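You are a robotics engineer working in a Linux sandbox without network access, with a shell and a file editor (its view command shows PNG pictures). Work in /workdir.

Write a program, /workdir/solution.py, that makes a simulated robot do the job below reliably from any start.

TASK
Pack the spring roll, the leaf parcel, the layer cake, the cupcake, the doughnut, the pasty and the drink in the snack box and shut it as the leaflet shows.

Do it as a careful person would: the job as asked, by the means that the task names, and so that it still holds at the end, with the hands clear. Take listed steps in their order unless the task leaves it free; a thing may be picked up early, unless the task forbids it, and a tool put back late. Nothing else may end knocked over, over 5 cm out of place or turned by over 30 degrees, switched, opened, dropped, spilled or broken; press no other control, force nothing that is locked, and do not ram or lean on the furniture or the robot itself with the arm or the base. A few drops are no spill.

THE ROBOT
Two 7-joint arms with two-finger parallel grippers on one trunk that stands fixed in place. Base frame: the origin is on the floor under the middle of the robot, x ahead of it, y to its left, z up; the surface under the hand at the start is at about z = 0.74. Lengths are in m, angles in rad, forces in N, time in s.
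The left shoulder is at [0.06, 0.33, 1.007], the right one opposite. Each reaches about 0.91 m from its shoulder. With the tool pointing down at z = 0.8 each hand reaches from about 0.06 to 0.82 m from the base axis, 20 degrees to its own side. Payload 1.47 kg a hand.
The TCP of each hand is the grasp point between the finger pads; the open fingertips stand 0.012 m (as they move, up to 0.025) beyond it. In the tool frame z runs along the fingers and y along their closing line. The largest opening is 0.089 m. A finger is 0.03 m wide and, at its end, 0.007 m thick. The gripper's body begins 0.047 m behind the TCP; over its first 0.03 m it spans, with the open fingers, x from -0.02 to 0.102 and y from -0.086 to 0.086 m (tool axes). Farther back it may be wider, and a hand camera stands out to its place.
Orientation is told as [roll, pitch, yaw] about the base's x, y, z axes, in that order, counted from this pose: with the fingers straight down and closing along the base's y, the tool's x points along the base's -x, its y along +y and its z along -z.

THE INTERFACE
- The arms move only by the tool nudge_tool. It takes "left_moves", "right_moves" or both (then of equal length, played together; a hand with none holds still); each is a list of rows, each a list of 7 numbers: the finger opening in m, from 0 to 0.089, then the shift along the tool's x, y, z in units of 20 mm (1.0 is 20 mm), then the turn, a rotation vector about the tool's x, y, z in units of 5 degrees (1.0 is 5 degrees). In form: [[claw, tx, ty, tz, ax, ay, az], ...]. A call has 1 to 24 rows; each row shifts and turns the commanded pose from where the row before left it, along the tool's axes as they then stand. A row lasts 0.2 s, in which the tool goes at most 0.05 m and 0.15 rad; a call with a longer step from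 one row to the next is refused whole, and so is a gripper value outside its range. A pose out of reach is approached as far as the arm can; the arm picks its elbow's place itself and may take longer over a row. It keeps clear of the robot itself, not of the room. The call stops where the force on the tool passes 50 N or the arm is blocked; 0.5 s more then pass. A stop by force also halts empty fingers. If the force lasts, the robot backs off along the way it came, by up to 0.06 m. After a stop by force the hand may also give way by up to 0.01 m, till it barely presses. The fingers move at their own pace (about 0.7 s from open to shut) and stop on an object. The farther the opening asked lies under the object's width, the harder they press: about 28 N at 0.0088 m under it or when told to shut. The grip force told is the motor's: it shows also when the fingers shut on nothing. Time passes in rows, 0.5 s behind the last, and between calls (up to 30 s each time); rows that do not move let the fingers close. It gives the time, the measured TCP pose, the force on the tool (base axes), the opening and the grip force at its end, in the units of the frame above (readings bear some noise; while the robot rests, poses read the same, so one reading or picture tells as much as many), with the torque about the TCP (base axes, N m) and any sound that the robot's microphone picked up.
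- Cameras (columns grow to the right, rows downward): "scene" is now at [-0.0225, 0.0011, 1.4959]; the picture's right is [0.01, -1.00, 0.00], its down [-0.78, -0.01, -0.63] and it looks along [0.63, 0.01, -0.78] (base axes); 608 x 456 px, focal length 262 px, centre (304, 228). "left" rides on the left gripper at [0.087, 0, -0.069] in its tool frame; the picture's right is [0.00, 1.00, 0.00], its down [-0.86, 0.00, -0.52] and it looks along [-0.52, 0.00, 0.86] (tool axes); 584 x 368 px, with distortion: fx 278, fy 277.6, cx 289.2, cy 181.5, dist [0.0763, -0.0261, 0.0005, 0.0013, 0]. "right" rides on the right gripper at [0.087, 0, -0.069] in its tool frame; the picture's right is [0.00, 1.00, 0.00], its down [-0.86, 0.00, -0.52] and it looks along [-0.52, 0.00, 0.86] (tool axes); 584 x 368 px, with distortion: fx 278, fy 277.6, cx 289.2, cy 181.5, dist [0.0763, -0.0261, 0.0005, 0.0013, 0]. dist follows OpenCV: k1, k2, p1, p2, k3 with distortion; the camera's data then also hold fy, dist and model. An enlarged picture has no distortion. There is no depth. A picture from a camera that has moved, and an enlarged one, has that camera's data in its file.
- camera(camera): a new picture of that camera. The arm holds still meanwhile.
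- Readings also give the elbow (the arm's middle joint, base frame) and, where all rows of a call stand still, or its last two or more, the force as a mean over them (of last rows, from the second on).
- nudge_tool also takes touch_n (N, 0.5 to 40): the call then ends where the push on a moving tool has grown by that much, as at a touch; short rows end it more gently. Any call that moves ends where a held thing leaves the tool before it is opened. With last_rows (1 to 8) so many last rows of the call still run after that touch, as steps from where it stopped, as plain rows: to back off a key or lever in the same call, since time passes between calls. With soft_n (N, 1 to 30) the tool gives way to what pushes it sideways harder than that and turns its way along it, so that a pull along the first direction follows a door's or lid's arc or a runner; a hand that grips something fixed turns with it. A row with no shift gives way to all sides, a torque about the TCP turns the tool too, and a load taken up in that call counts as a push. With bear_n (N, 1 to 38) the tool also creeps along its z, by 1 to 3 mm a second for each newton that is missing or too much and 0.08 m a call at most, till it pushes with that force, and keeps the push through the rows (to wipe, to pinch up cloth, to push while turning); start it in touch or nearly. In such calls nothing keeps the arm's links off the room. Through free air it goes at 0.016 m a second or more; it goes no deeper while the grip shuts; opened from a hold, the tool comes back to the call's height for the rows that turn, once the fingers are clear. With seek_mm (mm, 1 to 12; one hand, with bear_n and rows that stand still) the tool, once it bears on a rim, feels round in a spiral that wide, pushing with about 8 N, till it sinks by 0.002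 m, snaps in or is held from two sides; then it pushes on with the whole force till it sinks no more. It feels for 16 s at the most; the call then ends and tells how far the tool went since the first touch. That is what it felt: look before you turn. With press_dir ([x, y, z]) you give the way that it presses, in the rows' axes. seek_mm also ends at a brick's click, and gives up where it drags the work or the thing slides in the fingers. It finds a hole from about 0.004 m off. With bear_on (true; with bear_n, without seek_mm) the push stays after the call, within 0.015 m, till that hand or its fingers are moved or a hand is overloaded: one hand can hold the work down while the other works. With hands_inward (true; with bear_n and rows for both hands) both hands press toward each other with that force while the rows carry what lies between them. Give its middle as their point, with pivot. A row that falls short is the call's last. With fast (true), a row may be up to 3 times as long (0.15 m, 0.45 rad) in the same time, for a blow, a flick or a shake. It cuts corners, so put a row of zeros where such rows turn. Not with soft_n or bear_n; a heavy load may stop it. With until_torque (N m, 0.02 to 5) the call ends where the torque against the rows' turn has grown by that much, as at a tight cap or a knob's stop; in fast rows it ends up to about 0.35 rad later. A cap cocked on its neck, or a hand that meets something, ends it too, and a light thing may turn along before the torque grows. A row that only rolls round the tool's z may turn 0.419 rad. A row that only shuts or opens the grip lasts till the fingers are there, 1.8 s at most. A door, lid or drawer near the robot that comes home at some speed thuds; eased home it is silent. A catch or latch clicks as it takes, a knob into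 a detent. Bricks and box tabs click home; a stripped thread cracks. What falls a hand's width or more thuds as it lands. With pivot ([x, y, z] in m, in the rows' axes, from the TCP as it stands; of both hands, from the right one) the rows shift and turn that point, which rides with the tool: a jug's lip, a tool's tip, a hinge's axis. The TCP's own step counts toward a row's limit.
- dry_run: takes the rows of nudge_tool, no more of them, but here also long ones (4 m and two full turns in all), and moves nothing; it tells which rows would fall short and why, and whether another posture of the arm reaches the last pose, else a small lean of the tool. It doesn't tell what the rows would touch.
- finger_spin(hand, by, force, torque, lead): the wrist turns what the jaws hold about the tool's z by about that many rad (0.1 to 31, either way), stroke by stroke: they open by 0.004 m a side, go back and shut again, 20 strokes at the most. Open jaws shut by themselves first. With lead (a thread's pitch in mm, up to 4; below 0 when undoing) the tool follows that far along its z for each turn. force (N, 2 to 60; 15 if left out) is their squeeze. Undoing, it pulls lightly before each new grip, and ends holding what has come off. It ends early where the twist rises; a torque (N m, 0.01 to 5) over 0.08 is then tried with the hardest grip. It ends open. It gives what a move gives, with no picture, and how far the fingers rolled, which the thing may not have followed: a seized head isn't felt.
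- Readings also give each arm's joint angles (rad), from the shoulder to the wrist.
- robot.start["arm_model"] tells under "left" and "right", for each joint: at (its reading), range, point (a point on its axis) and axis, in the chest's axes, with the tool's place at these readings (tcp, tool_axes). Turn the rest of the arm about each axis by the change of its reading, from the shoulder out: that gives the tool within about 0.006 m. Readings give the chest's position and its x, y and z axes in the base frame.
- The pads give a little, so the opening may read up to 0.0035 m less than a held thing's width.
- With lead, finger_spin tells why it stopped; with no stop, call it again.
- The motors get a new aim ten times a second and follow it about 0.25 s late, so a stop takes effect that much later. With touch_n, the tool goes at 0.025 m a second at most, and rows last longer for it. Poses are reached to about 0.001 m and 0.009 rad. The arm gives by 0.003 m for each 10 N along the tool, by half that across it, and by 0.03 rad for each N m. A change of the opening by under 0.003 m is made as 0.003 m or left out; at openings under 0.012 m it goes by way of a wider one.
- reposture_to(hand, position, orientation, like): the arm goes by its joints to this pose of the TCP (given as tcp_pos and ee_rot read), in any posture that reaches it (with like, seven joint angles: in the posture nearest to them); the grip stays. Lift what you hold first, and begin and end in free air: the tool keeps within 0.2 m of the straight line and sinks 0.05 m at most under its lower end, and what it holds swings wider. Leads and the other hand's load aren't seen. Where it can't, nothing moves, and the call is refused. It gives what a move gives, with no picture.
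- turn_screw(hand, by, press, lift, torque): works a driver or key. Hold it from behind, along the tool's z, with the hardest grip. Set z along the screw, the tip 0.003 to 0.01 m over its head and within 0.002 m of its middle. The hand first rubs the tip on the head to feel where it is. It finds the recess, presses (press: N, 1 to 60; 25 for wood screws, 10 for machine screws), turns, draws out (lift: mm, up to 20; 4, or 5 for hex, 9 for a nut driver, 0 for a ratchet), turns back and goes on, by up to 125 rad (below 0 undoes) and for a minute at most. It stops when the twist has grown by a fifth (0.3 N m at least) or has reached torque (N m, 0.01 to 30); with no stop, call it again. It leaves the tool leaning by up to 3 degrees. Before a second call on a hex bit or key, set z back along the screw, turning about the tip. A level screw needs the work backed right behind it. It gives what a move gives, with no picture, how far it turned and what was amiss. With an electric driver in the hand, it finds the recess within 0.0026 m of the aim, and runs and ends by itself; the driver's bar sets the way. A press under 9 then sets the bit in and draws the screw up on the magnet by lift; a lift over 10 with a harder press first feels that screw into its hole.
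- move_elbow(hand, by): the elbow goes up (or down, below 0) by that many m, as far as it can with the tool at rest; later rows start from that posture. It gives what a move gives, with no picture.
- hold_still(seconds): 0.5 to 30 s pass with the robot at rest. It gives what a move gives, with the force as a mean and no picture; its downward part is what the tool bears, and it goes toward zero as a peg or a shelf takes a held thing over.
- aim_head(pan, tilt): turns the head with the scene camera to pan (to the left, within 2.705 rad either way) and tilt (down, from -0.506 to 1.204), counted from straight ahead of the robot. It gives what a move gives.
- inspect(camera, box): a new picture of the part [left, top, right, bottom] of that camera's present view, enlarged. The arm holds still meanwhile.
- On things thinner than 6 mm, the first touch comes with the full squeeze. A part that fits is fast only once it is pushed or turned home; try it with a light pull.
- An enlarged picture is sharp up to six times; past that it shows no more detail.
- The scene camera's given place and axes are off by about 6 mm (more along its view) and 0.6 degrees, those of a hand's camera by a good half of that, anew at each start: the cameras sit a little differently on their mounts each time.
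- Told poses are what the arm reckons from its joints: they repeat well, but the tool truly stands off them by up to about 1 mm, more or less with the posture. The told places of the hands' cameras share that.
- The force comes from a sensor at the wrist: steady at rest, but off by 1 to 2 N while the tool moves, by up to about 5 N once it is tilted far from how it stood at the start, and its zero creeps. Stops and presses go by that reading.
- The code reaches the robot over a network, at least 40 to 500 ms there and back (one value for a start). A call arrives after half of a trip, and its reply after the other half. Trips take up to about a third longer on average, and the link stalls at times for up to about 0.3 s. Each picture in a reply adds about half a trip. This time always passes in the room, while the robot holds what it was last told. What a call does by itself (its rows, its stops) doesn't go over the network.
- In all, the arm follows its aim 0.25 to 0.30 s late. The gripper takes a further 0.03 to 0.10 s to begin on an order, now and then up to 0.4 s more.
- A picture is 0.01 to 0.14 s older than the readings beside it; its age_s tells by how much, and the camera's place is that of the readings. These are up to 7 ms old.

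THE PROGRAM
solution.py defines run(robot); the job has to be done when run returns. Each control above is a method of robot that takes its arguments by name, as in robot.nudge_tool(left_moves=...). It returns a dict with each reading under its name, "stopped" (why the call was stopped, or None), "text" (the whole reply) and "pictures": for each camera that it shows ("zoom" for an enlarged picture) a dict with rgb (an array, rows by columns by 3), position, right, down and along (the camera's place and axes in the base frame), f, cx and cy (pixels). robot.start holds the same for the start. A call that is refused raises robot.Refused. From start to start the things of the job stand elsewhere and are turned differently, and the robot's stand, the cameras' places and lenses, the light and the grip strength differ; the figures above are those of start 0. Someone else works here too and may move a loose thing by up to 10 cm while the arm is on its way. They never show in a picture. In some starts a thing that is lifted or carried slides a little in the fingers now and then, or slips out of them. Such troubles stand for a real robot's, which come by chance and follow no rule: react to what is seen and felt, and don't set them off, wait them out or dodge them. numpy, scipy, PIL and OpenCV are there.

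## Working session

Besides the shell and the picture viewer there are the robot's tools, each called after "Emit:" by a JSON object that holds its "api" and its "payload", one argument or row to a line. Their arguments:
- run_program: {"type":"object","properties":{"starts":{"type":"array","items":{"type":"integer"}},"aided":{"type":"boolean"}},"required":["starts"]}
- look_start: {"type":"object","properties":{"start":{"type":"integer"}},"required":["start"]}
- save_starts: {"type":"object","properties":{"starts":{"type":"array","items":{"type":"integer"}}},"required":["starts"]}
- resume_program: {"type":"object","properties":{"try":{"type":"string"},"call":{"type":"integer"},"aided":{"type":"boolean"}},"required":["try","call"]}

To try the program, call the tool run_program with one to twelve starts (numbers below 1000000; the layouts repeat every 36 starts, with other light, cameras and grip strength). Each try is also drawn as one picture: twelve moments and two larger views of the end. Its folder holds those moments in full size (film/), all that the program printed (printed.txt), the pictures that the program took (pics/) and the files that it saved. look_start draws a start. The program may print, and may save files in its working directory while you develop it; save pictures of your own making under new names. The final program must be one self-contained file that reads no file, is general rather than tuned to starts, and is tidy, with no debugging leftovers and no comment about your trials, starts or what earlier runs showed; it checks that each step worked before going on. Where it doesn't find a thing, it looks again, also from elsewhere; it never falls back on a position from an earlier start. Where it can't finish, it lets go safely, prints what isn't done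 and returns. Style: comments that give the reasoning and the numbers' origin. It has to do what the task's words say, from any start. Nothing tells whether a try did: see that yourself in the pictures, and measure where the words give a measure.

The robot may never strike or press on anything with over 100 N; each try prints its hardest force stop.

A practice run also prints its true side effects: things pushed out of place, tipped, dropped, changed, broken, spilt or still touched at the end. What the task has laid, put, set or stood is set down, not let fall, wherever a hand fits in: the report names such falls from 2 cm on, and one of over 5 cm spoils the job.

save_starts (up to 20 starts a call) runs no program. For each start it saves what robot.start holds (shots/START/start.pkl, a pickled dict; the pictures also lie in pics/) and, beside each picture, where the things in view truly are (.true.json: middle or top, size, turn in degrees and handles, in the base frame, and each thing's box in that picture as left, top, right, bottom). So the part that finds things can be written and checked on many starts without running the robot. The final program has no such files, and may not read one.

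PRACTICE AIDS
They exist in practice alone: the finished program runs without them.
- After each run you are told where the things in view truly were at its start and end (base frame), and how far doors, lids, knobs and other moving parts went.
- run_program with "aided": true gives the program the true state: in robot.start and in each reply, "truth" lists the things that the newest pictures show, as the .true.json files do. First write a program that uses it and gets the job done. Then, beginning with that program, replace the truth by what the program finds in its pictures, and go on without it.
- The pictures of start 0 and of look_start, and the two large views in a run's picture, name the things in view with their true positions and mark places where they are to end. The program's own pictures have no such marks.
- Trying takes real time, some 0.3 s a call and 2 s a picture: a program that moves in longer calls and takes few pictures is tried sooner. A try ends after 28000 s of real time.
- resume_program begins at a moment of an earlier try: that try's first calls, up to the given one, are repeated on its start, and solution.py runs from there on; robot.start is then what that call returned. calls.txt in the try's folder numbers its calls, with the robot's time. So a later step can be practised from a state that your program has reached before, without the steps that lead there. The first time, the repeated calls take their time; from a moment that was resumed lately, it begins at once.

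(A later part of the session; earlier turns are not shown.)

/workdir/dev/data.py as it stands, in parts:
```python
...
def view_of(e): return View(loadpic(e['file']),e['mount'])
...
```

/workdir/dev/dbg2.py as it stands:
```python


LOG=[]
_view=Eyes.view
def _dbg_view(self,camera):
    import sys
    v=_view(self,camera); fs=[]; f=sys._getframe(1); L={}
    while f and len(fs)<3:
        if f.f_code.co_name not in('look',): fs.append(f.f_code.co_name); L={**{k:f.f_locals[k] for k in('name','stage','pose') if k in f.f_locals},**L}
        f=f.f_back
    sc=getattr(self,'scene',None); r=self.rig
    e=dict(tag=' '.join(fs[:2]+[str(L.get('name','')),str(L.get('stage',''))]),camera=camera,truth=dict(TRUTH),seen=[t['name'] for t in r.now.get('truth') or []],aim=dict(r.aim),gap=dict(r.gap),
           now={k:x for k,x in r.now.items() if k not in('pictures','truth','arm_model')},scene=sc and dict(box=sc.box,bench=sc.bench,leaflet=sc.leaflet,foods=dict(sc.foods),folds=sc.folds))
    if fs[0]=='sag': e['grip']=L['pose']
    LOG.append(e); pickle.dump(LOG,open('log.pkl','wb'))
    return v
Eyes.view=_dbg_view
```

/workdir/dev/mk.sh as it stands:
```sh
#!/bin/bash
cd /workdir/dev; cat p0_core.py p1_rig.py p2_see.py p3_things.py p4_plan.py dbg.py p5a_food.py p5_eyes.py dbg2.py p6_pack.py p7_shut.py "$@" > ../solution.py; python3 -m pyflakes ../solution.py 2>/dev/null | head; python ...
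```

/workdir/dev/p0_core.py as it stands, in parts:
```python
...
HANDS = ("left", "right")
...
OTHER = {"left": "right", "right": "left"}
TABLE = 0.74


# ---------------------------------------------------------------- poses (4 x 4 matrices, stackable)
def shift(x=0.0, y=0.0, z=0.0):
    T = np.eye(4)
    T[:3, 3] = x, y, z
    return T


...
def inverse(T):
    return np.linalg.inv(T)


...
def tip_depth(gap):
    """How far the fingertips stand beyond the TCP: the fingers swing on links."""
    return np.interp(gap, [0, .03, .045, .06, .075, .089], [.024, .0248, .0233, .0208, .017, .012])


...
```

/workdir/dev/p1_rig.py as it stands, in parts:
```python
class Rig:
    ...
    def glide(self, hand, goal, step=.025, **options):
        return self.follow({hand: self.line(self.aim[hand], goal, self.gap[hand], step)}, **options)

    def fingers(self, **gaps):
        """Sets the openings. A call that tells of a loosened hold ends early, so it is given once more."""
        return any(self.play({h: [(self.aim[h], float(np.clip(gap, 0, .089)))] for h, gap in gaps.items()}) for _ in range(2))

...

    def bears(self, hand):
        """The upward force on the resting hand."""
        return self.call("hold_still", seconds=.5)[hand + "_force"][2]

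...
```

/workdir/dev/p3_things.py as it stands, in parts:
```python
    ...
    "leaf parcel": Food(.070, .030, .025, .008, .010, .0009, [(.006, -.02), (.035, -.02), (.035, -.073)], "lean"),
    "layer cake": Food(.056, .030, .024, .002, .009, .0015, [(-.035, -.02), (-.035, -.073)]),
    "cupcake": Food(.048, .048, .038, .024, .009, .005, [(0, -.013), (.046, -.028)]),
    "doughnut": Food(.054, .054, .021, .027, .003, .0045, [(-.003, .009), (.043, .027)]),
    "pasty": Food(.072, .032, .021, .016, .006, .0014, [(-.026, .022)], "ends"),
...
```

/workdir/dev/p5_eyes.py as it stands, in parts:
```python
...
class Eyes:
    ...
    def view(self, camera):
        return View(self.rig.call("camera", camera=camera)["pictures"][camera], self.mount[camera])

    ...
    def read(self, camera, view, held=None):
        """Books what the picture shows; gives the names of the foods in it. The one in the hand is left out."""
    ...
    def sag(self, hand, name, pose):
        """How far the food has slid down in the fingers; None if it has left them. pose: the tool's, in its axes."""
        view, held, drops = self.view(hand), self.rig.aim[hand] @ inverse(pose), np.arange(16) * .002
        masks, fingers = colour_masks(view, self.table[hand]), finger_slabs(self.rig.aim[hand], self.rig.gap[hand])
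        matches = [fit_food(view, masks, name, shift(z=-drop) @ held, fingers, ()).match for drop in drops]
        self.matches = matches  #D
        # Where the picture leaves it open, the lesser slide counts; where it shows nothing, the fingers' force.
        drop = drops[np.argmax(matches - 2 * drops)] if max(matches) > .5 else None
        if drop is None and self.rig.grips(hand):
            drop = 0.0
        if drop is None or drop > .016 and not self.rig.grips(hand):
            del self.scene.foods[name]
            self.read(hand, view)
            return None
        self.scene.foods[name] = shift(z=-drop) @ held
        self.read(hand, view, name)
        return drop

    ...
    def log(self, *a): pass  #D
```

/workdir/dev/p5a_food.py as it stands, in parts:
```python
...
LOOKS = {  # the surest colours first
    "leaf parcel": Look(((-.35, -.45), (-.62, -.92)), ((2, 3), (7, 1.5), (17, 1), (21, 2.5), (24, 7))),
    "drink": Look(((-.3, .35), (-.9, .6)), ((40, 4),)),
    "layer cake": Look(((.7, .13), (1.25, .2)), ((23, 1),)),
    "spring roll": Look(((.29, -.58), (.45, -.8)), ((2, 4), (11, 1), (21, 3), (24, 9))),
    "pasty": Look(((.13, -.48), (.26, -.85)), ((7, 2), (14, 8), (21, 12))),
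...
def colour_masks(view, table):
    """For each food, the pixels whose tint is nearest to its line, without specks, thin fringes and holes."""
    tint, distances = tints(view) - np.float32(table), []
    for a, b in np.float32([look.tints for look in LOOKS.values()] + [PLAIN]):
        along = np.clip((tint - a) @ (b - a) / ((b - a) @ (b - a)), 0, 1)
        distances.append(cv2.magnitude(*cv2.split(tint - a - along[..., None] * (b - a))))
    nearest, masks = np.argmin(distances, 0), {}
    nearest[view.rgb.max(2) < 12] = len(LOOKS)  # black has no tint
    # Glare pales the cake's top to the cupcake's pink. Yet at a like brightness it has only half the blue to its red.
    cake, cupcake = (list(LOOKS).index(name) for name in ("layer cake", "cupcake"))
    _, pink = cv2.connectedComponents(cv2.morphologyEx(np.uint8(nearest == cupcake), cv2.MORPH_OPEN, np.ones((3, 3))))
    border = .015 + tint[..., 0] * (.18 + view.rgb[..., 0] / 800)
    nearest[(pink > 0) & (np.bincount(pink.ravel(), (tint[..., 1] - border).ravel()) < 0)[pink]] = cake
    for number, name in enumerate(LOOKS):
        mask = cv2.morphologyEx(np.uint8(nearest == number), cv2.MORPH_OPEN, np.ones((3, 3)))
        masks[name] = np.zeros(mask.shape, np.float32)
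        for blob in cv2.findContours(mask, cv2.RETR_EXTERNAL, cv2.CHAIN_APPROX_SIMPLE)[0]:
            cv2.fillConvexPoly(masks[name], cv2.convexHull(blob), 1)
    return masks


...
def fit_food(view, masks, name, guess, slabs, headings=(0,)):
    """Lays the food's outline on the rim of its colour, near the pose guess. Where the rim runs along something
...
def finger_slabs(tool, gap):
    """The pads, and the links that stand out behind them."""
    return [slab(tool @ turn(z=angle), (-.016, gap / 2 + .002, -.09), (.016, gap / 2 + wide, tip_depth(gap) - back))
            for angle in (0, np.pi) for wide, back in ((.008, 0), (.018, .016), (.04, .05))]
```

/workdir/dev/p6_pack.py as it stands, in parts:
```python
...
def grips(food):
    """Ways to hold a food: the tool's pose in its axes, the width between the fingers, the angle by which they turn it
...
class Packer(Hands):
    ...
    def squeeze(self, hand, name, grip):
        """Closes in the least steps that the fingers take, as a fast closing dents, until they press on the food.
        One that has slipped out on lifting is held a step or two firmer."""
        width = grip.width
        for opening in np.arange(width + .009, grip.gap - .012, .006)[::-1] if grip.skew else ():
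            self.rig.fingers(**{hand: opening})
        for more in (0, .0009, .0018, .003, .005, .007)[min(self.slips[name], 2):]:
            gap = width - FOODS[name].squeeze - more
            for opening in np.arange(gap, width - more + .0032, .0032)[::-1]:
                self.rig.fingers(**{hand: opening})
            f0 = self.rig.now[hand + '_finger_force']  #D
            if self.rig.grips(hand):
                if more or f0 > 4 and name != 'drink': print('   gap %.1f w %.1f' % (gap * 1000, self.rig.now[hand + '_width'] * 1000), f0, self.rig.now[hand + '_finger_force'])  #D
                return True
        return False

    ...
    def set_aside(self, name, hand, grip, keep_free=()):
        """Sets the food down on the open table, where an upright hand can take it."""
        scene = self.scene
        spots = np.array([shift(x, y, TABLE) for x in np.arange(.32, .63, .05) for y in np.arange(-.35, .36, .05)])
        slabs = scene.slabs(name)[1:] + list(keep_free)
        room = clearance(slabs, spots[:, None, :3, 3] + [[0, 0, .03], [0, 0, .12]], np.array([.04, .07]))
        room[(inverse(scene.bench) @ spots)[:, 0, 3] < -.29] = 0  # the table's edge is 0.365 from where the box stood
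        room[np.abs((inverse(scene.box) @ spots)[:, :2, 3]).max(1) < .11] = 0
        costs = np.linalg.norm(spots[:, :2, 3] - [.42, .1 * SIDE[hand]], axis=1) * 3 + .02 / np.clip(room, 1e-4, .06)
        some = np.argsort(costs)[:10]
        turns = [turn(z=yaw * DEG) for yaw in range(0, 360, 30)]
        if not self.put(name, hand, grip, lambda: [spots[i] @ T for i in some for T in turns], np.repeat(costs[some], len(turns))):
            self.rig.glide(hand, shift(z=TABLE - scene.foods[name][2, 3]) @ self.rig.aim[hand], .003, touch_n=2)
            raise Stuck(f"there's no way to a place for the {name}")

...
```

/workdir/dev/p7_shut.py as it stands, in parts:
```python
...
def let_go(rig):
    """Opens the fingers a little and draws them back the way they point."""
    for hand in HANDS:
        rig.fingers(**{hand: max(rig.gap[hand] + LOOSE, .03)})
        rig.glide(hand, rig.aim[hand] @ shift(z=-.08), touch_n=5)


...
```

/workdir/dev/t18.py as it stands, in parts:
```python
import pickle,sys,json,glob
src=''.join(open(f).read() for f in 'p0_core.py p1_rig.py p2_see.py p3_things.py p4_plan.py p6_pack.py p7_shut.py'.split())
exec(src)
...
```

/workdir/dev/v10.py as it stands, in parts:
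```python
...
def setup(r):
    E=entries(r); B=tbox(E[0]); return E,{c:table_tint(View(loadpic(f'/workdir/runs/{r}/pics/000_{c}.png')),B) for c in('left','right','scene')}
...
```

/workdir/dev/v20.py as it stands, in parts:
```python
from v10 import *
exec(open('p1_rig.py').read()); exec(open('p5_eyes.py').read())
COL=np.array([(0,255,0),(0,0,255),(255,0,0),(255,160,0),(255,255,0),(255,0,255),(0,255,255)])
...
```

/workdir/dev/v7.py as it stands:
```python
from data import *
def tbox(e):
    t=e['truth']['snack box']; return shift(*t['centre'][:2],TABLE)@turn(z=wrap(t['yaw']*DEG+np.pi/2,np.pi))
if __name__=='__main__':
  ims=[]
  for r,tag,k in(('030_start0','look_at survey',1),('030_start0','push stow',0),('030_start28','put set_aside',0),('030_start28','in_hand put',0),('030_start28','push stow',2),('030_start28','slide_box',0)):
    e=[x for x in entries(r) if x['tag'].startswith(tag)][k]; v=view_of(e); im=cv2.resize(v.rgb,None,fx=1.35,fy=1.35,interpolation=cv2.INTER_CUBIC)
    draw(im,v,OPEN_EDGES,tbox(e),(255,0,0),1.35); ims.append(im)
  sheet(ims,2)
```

View /workdir/pics/a.png

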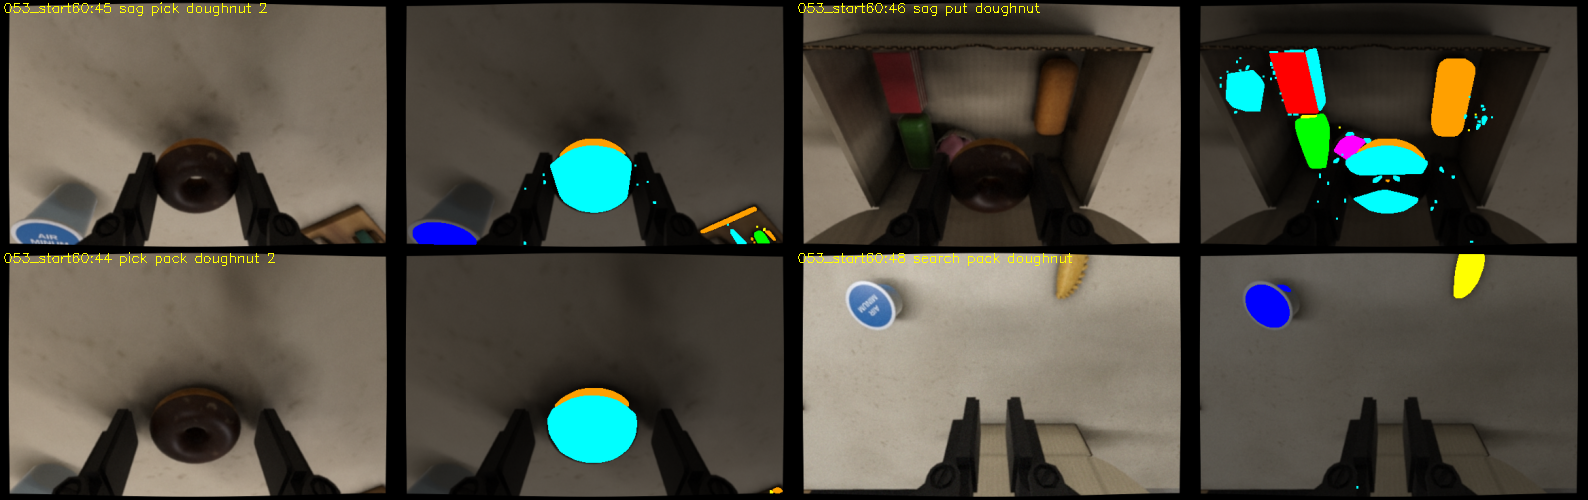

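```bash
cd /workdir/dev; cat t22.py; cat v10.py | head -60; for f in doughnut cupcake "spring roll" "layer cake" pasty "leaf parcel"; do echo "== $f"; python3 t22.py "$f" | tail -12 | cut -c1-200; done
```

```text
import glob,pickle,numpy as np,collections,sys
D=collections.defaultdict(list)
for f in sorted(glob.glob('/workdir/runs/0[3-9]*/log.pkl')):
    for e in pickle.load(open(f,'rb')):
        if e['tag'].startswith('sag') and 'grip' in e:
            n=' '.join(e['tag'].split()[2:]).rstrip(' 2'); h=e['camera']; t=e['truth'].get(n)
            if not t: continue
            G=e['grip']; held=e['aim'][h]@np.linalg.inv(G)
            sag=held[2,3]-t['foot_top_z'][0]
            pitch=np.degrees(np.arcsin(G[2,0])); roll=np.degrees(np.arcsin(G[2,1]))
            D[n].append((f.split('/')[3][:3]+f.split('/')[3][9:],e['tag'].split()[1],'%.1f'%(e['gap'][h]*1e3),'%.1f'%(e['now'][h+'_width']*1e3),e['now'][h+'_finger_force'],'p%d r%d'%(round(pitch),round(roll)),'sag %.0f'%(sag*1e3),'tilt',t['tilt']))
for n in sys.argv[1:]:
    print(n)
    for r in D[n]: print('  ',*r)
from data import *
from v7 import tbox
exec(open('p4_plan.py').read()); exec(open('p5a_food.py').read())
RUNS=['030_start0','030_start28','030_start1','030_start9']
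def table_tint(v,bench):
    pts=apply(bench,np.dstack([*np.meshgrid(np.linspace(-.34,.3,120),np.linspace(-.5,.38,160)),np.zeros((160,120))]))
    return np.median(v.sample(tints(v),pts)[v.shows(pts,[])],0)
def setup(r):
    E=entries(r); B=tbox(E[0]); return E,{c:table_tint(View(loadpic(f'/workdir/runs/{r}/pics/000_{c}.png')),B) for c in('left','right','scene')}
def occl(e,n):
    sc=Scene(tbox(e)); sc.foods={k:true_pose(t) for k,t in e['truth'].items() if k in FOODS and k in e['seen']}
    c=e['camera']; return sc.tray()+sc.lid()+sc.food_slabs(n)+(finger_slabs(e['aim'][c],e['gap'][c]) if c!='scene' else [])
if __name__=='__main__':
    rows=[]; rng=np.random.default_rng(0); t0=time.time()
    for r in RUNS:
        E,W=setup(r)
        for i,e in enumerate(E[:75]):
            v=view_of(e); M=colour_masks(v,W[e['camera']])
            for n in FOODS:
                if n not in e['seen'] or e['truth'][n]['tilt']>3: continue
                P=true_pose(e['truth'][n]); s=fit_food(v,M,n,P@shift(*rng.uniform(-.004,.004,2))@turn(z=rng.uniform(-.1,.1)),occl(e,n))
                d=s.pose[:3,3]-P[:3,3]; ray=P[:3,3]-v.pose[:3,3]; u=ray[:2]/np.linalg.norm(ray[:2])
                rows.append(dict(r=r,i=i,n=n,cam=e['camera'],tag=e['tag'],dist=np.linalg.norm(ray),slope=np.linalg.norm(ray[:2])/-ray[2],match=s.match,share=s.share,d=d[:2]*1e3,rad=d[:2]@u*1e3,loc=(inverse(P)@s.pose)[:2,3]*1e3,yaw=wrap(heading(s.pose)-heading(P),np.pi)/DEG))
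    pickle.dump(rows,open('rows.pkl','wb')); print(len(rows),time.time()-t0)
== doughnut
   05358 pick 49.5 49.5 0.9 p0 r0 sag 1 tilt 0
   05358 put 49.5 49.5 1.2 p0 r0 sag 2 tilt 0
   05359 pick 49.5 49.2 1.2 p0 r0 sag 1 tilt 0
   05359 put 49.5 49.2 1.3 p0 r0 sag 1 tilt 0
   05360 pick 49.5 50.1 1.0 p0 r0 sag 0 tilt 0
   05360 put 49.5 50.1 0.6 p0 r0 sag 0 tilt 0
   05361 pick 49.5 50.2 1.3 p-20 r0 sag 0 tilt 0
   05361 put 49.5 50.2 1.1 p-20 r0 sag 0 tilt 0
   05361 pick 49.5 49.8 1.0 p0 r0 sag 0 tilt 0
   05361 put 49.5 49.8 1.1 p0 r0 sag 0 tilt 0
   05362 pick 49.5 49.3 1.8 p0 r0 sag 1 tilt 0
   05362 put 49.5 49.3 1.6 p0 r0 sag 1 tilt 0
== cupcake
   05358 pick 43.0 43.5 1.5 p0 r0 sag 0 tilt 0
   05358 put 43.0 43.5 0.9 p0 r0 sag 0 tilt 0
   05359 pick 43.0 43.3 1.7 p0 r0 sag 1 tilt 0
   05359 put 43.0 43.3 1.7 p0 r0 sag 2 tilt 0
   05360 pick 43.0 44.1 1.4 p0 r0 sag 1 tilt 0
   05360 put 43.0 44.1 1.5 p0 r0 sag 1 tilt 0
   05360 pick 43.0 43.2 1.9 p0 r0 sag 0 tilt 0
   05360 put 43.0 43.2 2.2 p0 r0 sag 0 tilt 0
   05361 pick 43.0 43.7 1.4 p0 r0 sag 0 tilt 0
   05361 put 43.0 43.7 1.5 p0 r0 sag 1 tilt 0
   05362 pick 43.0 43.2 1.9 p0 r0 sag 1 tilt 0
   05362 put 43.0 43.2 1.9 p0 r0 sag 0 tilt 0
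== spring roll
   05354 pick 28.5 28.3 2.6 p0 r0 sag 0 tilt 0
   05354 put 28.5 28.3 2.0 p0 r0 sag 0 tilt 0
   05358 pick 28.5 28.8 1.3 p0 r0 sag 1 tilt 0
   05358 put 28.5 28.8 1.6 p0 r0 sag 1 tilt 0
   05359 pick 28.5 28.9 1.7 p-10 r0 sag 1 tilt 0
   05359 put 28.5 28.9 2.2 p-10 r0 sag 1 tilt 0
   05360 pick 28.5 28.8 2.1 p0 r0 sag 0 tilt 0
   05360 put 28.5 28.8 1.6 p0 r0 sag 0 tilt 0
   05361 pick 28.5 28.9 1.9 p0 r0 sag 1 tilt 0
   05361 put 28.5 28.9 1.5 p0 r0 sag 1 tilt 0
   05362 pick 28.5 28.7 1.9 p0 r0 sag 0 tilt 0
   05362 put 28.5 28.7 2.2 p0 r0 sag 0 tilt 0
== layer cake
   05358 pick 28.5 28.8 1.0 p0 r0 sag 0 tilt 0
   05358 put 28.5 28.5 0.9 p0 r0 sag 0 tilt 0
   05359 pick 28.5 27.4 1.8 p0 r0 sag 0 tilt 0
   05359 put 28.5 27.4 2.5 p0 r0 sag 0 tilt 0
   05359 pick 28.5 28.9 0.8 p0 r0 sag 0 tilt 0
   05359 put 28.5 28.9 1.6 p0 r0 sag 1 tilt 0
   05360 pick 28.5 28.8 0.5 p0 r0 sag 0 tilt 0
   05360 put 28.5 28.8 1.1 p0 r0 sag 0 tilt 0
   05361 pick 28.5 28.9 0.9 p0 r0 sag 2 tilt 0
   05361 put 28.5 28.9 1.0 p0 r0 sag 1 tilt 0
   05362 pick 28.5 28.7 0.7 p0 r0 sag 0 tilt 0
   05362 put 28.5 28.7 0.5 p0 r0 sag 1 tilt 1
== pasty
   05354 pick 30.6 31.6 0.8 p-10 r0 sag 0 tilt 0
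   05354 put 30.6 31.6 1.6 p-10 r0 sag 0 tilt 0
   05358 pick 30.6 31.5 1.4 p0 r0 sag 0 tilt 0
   05358 put 30.6 31.5 1.9 p0 r0 sag 1 tilt 0
   05359 pick 30.6 31.1 1.1 p-10 r0 sag 0 tilt 0
   05359 put 30.6 31.1 0.2 p-10 r0 sag 2 tilt 2
   05361 pick 30.6 31.5 2.8 p0 r0 sag 0 tilt 0
   05361 put 30.6 31.5 1.8 p0 r0 sag 1 tilt 0
   05362 pick 30.6 30.7 1.2 p0 r-18 sag 0 tilt 0
   05362 put 30.6 30.7 0.8 p0 r-18 sag 1 tilt 0
   05362 pick 30.6 31.6 1.9 p0 r0 sag 0 tilt 0
   05362 put 30.6 31.6 2.0 p0 r0 sag -1 tilt 0
== leaf parcel
   05354 pick 29.1 29.6 0.9 p0 r0 sag 0 tilt 0
   05354 put 29.1 29.6 0.7 p0 r0 sag 0 tilt 0
   05358 pick 29.1 29.3 1.7 p-10 r0 sag 0 tilt 0
   05358 put 29.1 29.3 1.2 p-10 r0 sag 1 tilt 0
   05359 pick 29.1 29.2 1.4 p-10 r0 sag 0 tilt 0
   05359 put 29.1 29.2 1.7 p-10 r0 sag 0 tilt 0
   05360 pick 29.1 29.1 1.5 p-10 r0 sag 0 tilt 0
   05360 put 29.1 29.1 1.1 p-10 r0 sag 0 tilt 0
   05361 pick 29.1 29.3 1.5 p0 r0 sag 1 tilt 0
   05361 put 29.1 29.3 1.1 p0 r0 sag 1 tilt 0
   05362 pick 29.1 29.3 1.3 p-10 r0 sag 0 tilt 0
   05362 put 29.1 29.3 1.4 p-10 r0 sag -1 tilt 0
```

```bash
cd /workdir/dev; python3 - <<'E'
import re
def sub(f,a,b):
    s=open(f).read(); assert s.count(a)==1,(f,a,s.count(a)); open(f,'w').write(s.replace(a,b))
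sub('p3_things.py','.002, .009, .0015, [','.002, .009, .002, [')
sub('p3_things.py','.027, .003, .0045, [','.027, .003, .0055, [')
sub('p5a_food.py','''    nearest[view.rgb.max(2) < 12] = len(LOOKS)  # black has no tint
    # Glare pales the cake's top to the cupcake's pink. Yet at a like brightness it has only half the blue to its red.
    cake, cupcake = (list(LOOKS).index(name) for name in ("layer cake", "cupcake"))
''','''    cake, cupcake, doughnut = (list(LOOKS).index(name) for name in ("layer cake", "cupcake", "doughnut"))
    nearest[(view.rgb.max(2) < 12) & (nearest != doughnut)] = len(LOOKS)  # only its chocolate is ever nearly black
    # Glare pales the cake's top to the cupcake's pink. Yet at a like brightness it has only half the blue to its red.
''')
sub('p1_rig.py','''    def bears(self, hand):''','''    def empty(self, hand):
        """A light hold reads much like none, so the fingers try one step further before they count as empty."""
        if self.grips(hand):
            return False
        self.fingers(**{hand: self.gap[hand] - FINGER_STEP})
        return not self.grips(hand)

    def bears(self, hand):''')
sub('p0_core.py','TABLE = 0.74\n','TABLE = 0.74\nFINGER_STEP = .0032  # just over the least change of the opening that the gripper makes\n')
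sub('p6_pack.py','np.arange(gap, width - more + .0032, .0032)','np.arange(gap, width - more + FINGER_STEP, FINGER_STEP)')
sub('p5_eyes.py','''        drop = drops[np.argmax(matches - 2 * drops)] if max(matches) > .5 else None
        if drop is None and self.rig.grips(hand):
            drop = 0.0
        if drop is None or drop > .016 and not self.rig.grips(hand):
''','''        drop = drops[np.argmax(matches - 2 * drops)] if max(matches) > .5 else 0.0
        if (max(matches) <= .5 or drop > .016) and self.rig.empty(hand):
''')
E
cat > v27.py <<'E'
from v20 import *
import glob
for f in sorted(glob.glob('/workdir/runs/05[0-9]*/log.pkl')):
    r=f.split('/')[3]
    try: E,W=setup(r)
    except Exception as x: print(r,'skip'); continue
    out=[]
    for i,e in enumerate(E):
        if e['tag'].startswith('sag') and 'grip' in e:
            n=' '.join(e['tag'].split()[2:]).rstrip(' 2'); h=e['camera']
            if len(sys.argv)>1 and n not in sys.argv[1:]: continue
            v=view_of(e); M=colour_masks(v,W[h]); held=e['aim'][h]@inverse(e['grip']); drops=np.arange(16)*.002
            m=[fit_food(v,M,n,shift(z=-d)@held,finger_slabs(e['aim'][h],e['gap'][h]),()).match for d in drops]
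            d=drops[np.argmax(m-2*drops)]; t=e['truth'].get(n); ts=held[2,3]-t['foot_top_z'][0] if t else 0
            if max(m)<.75 or abs(d-ts)>.004: out.append('%d %s %.2f d%.0f/%.0f'%(i,n[:5],max(m),d*1e3,ts*1e3))
    print(r,*out,sep=' | ')
E
time python3 v27.py
```

```text
050_start52 skip
051_start52 skip
052_start47 | 36 layer 0.96 d14/0 | 68 pasty 0.71 d0/0 | 69 pasty 0.71 d0/0
052_start53
052_start54 | 25 layer 0.00 d0/97
052_start55 | 59 pasty 0.65 d2/0 | 60 pasty 0.62 d2/0
052_start56
052_start57
053_start54
053_start58
053_start59 | 24 leaf  0.72 d0/0 | 58 drink 0.42 d30/30
053_start60
053_start61
053_start62 | 48 pasty 0.66 d0/0 | 49 pasty 0.69 d0/1
real	1m18.135s
user	1m17.120s
sys	0m2.111s
```

```bash
cd /workdir/dev; python3 - <<'E'
def sub(f,a,b):
    s=open(f).read(); assert s.count(a)==1,(f,a,s.count(a)); open(f,'w').write(s.replace(a,b))
sub('p6_pack.py','''            self.rig.glide(hand, shift(z=TABLE - scene.foods[name][2, 3]) @ self.rig.aim[hand], .003, touch_n=2)
''','')
sub('p7_shut.py','''    """Opens the fingers a little and draws them back the way they point."""
    for hand in HANDS:
''','''    """Lowers a food that is still held until it rests, opens the fingers a little and draws them back."""
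    for hand in HANDS:
        if rig.gap[hand] > .02 and not rig.empty(hand):
            rig.glide(hand, shift(z=TABLE + tip_depth(0) - rig.aim[hand][2, 3]) @ rig.aim[hand], touch_n=2)
''')
E
./mk.sh
```

```text
(no output)
```

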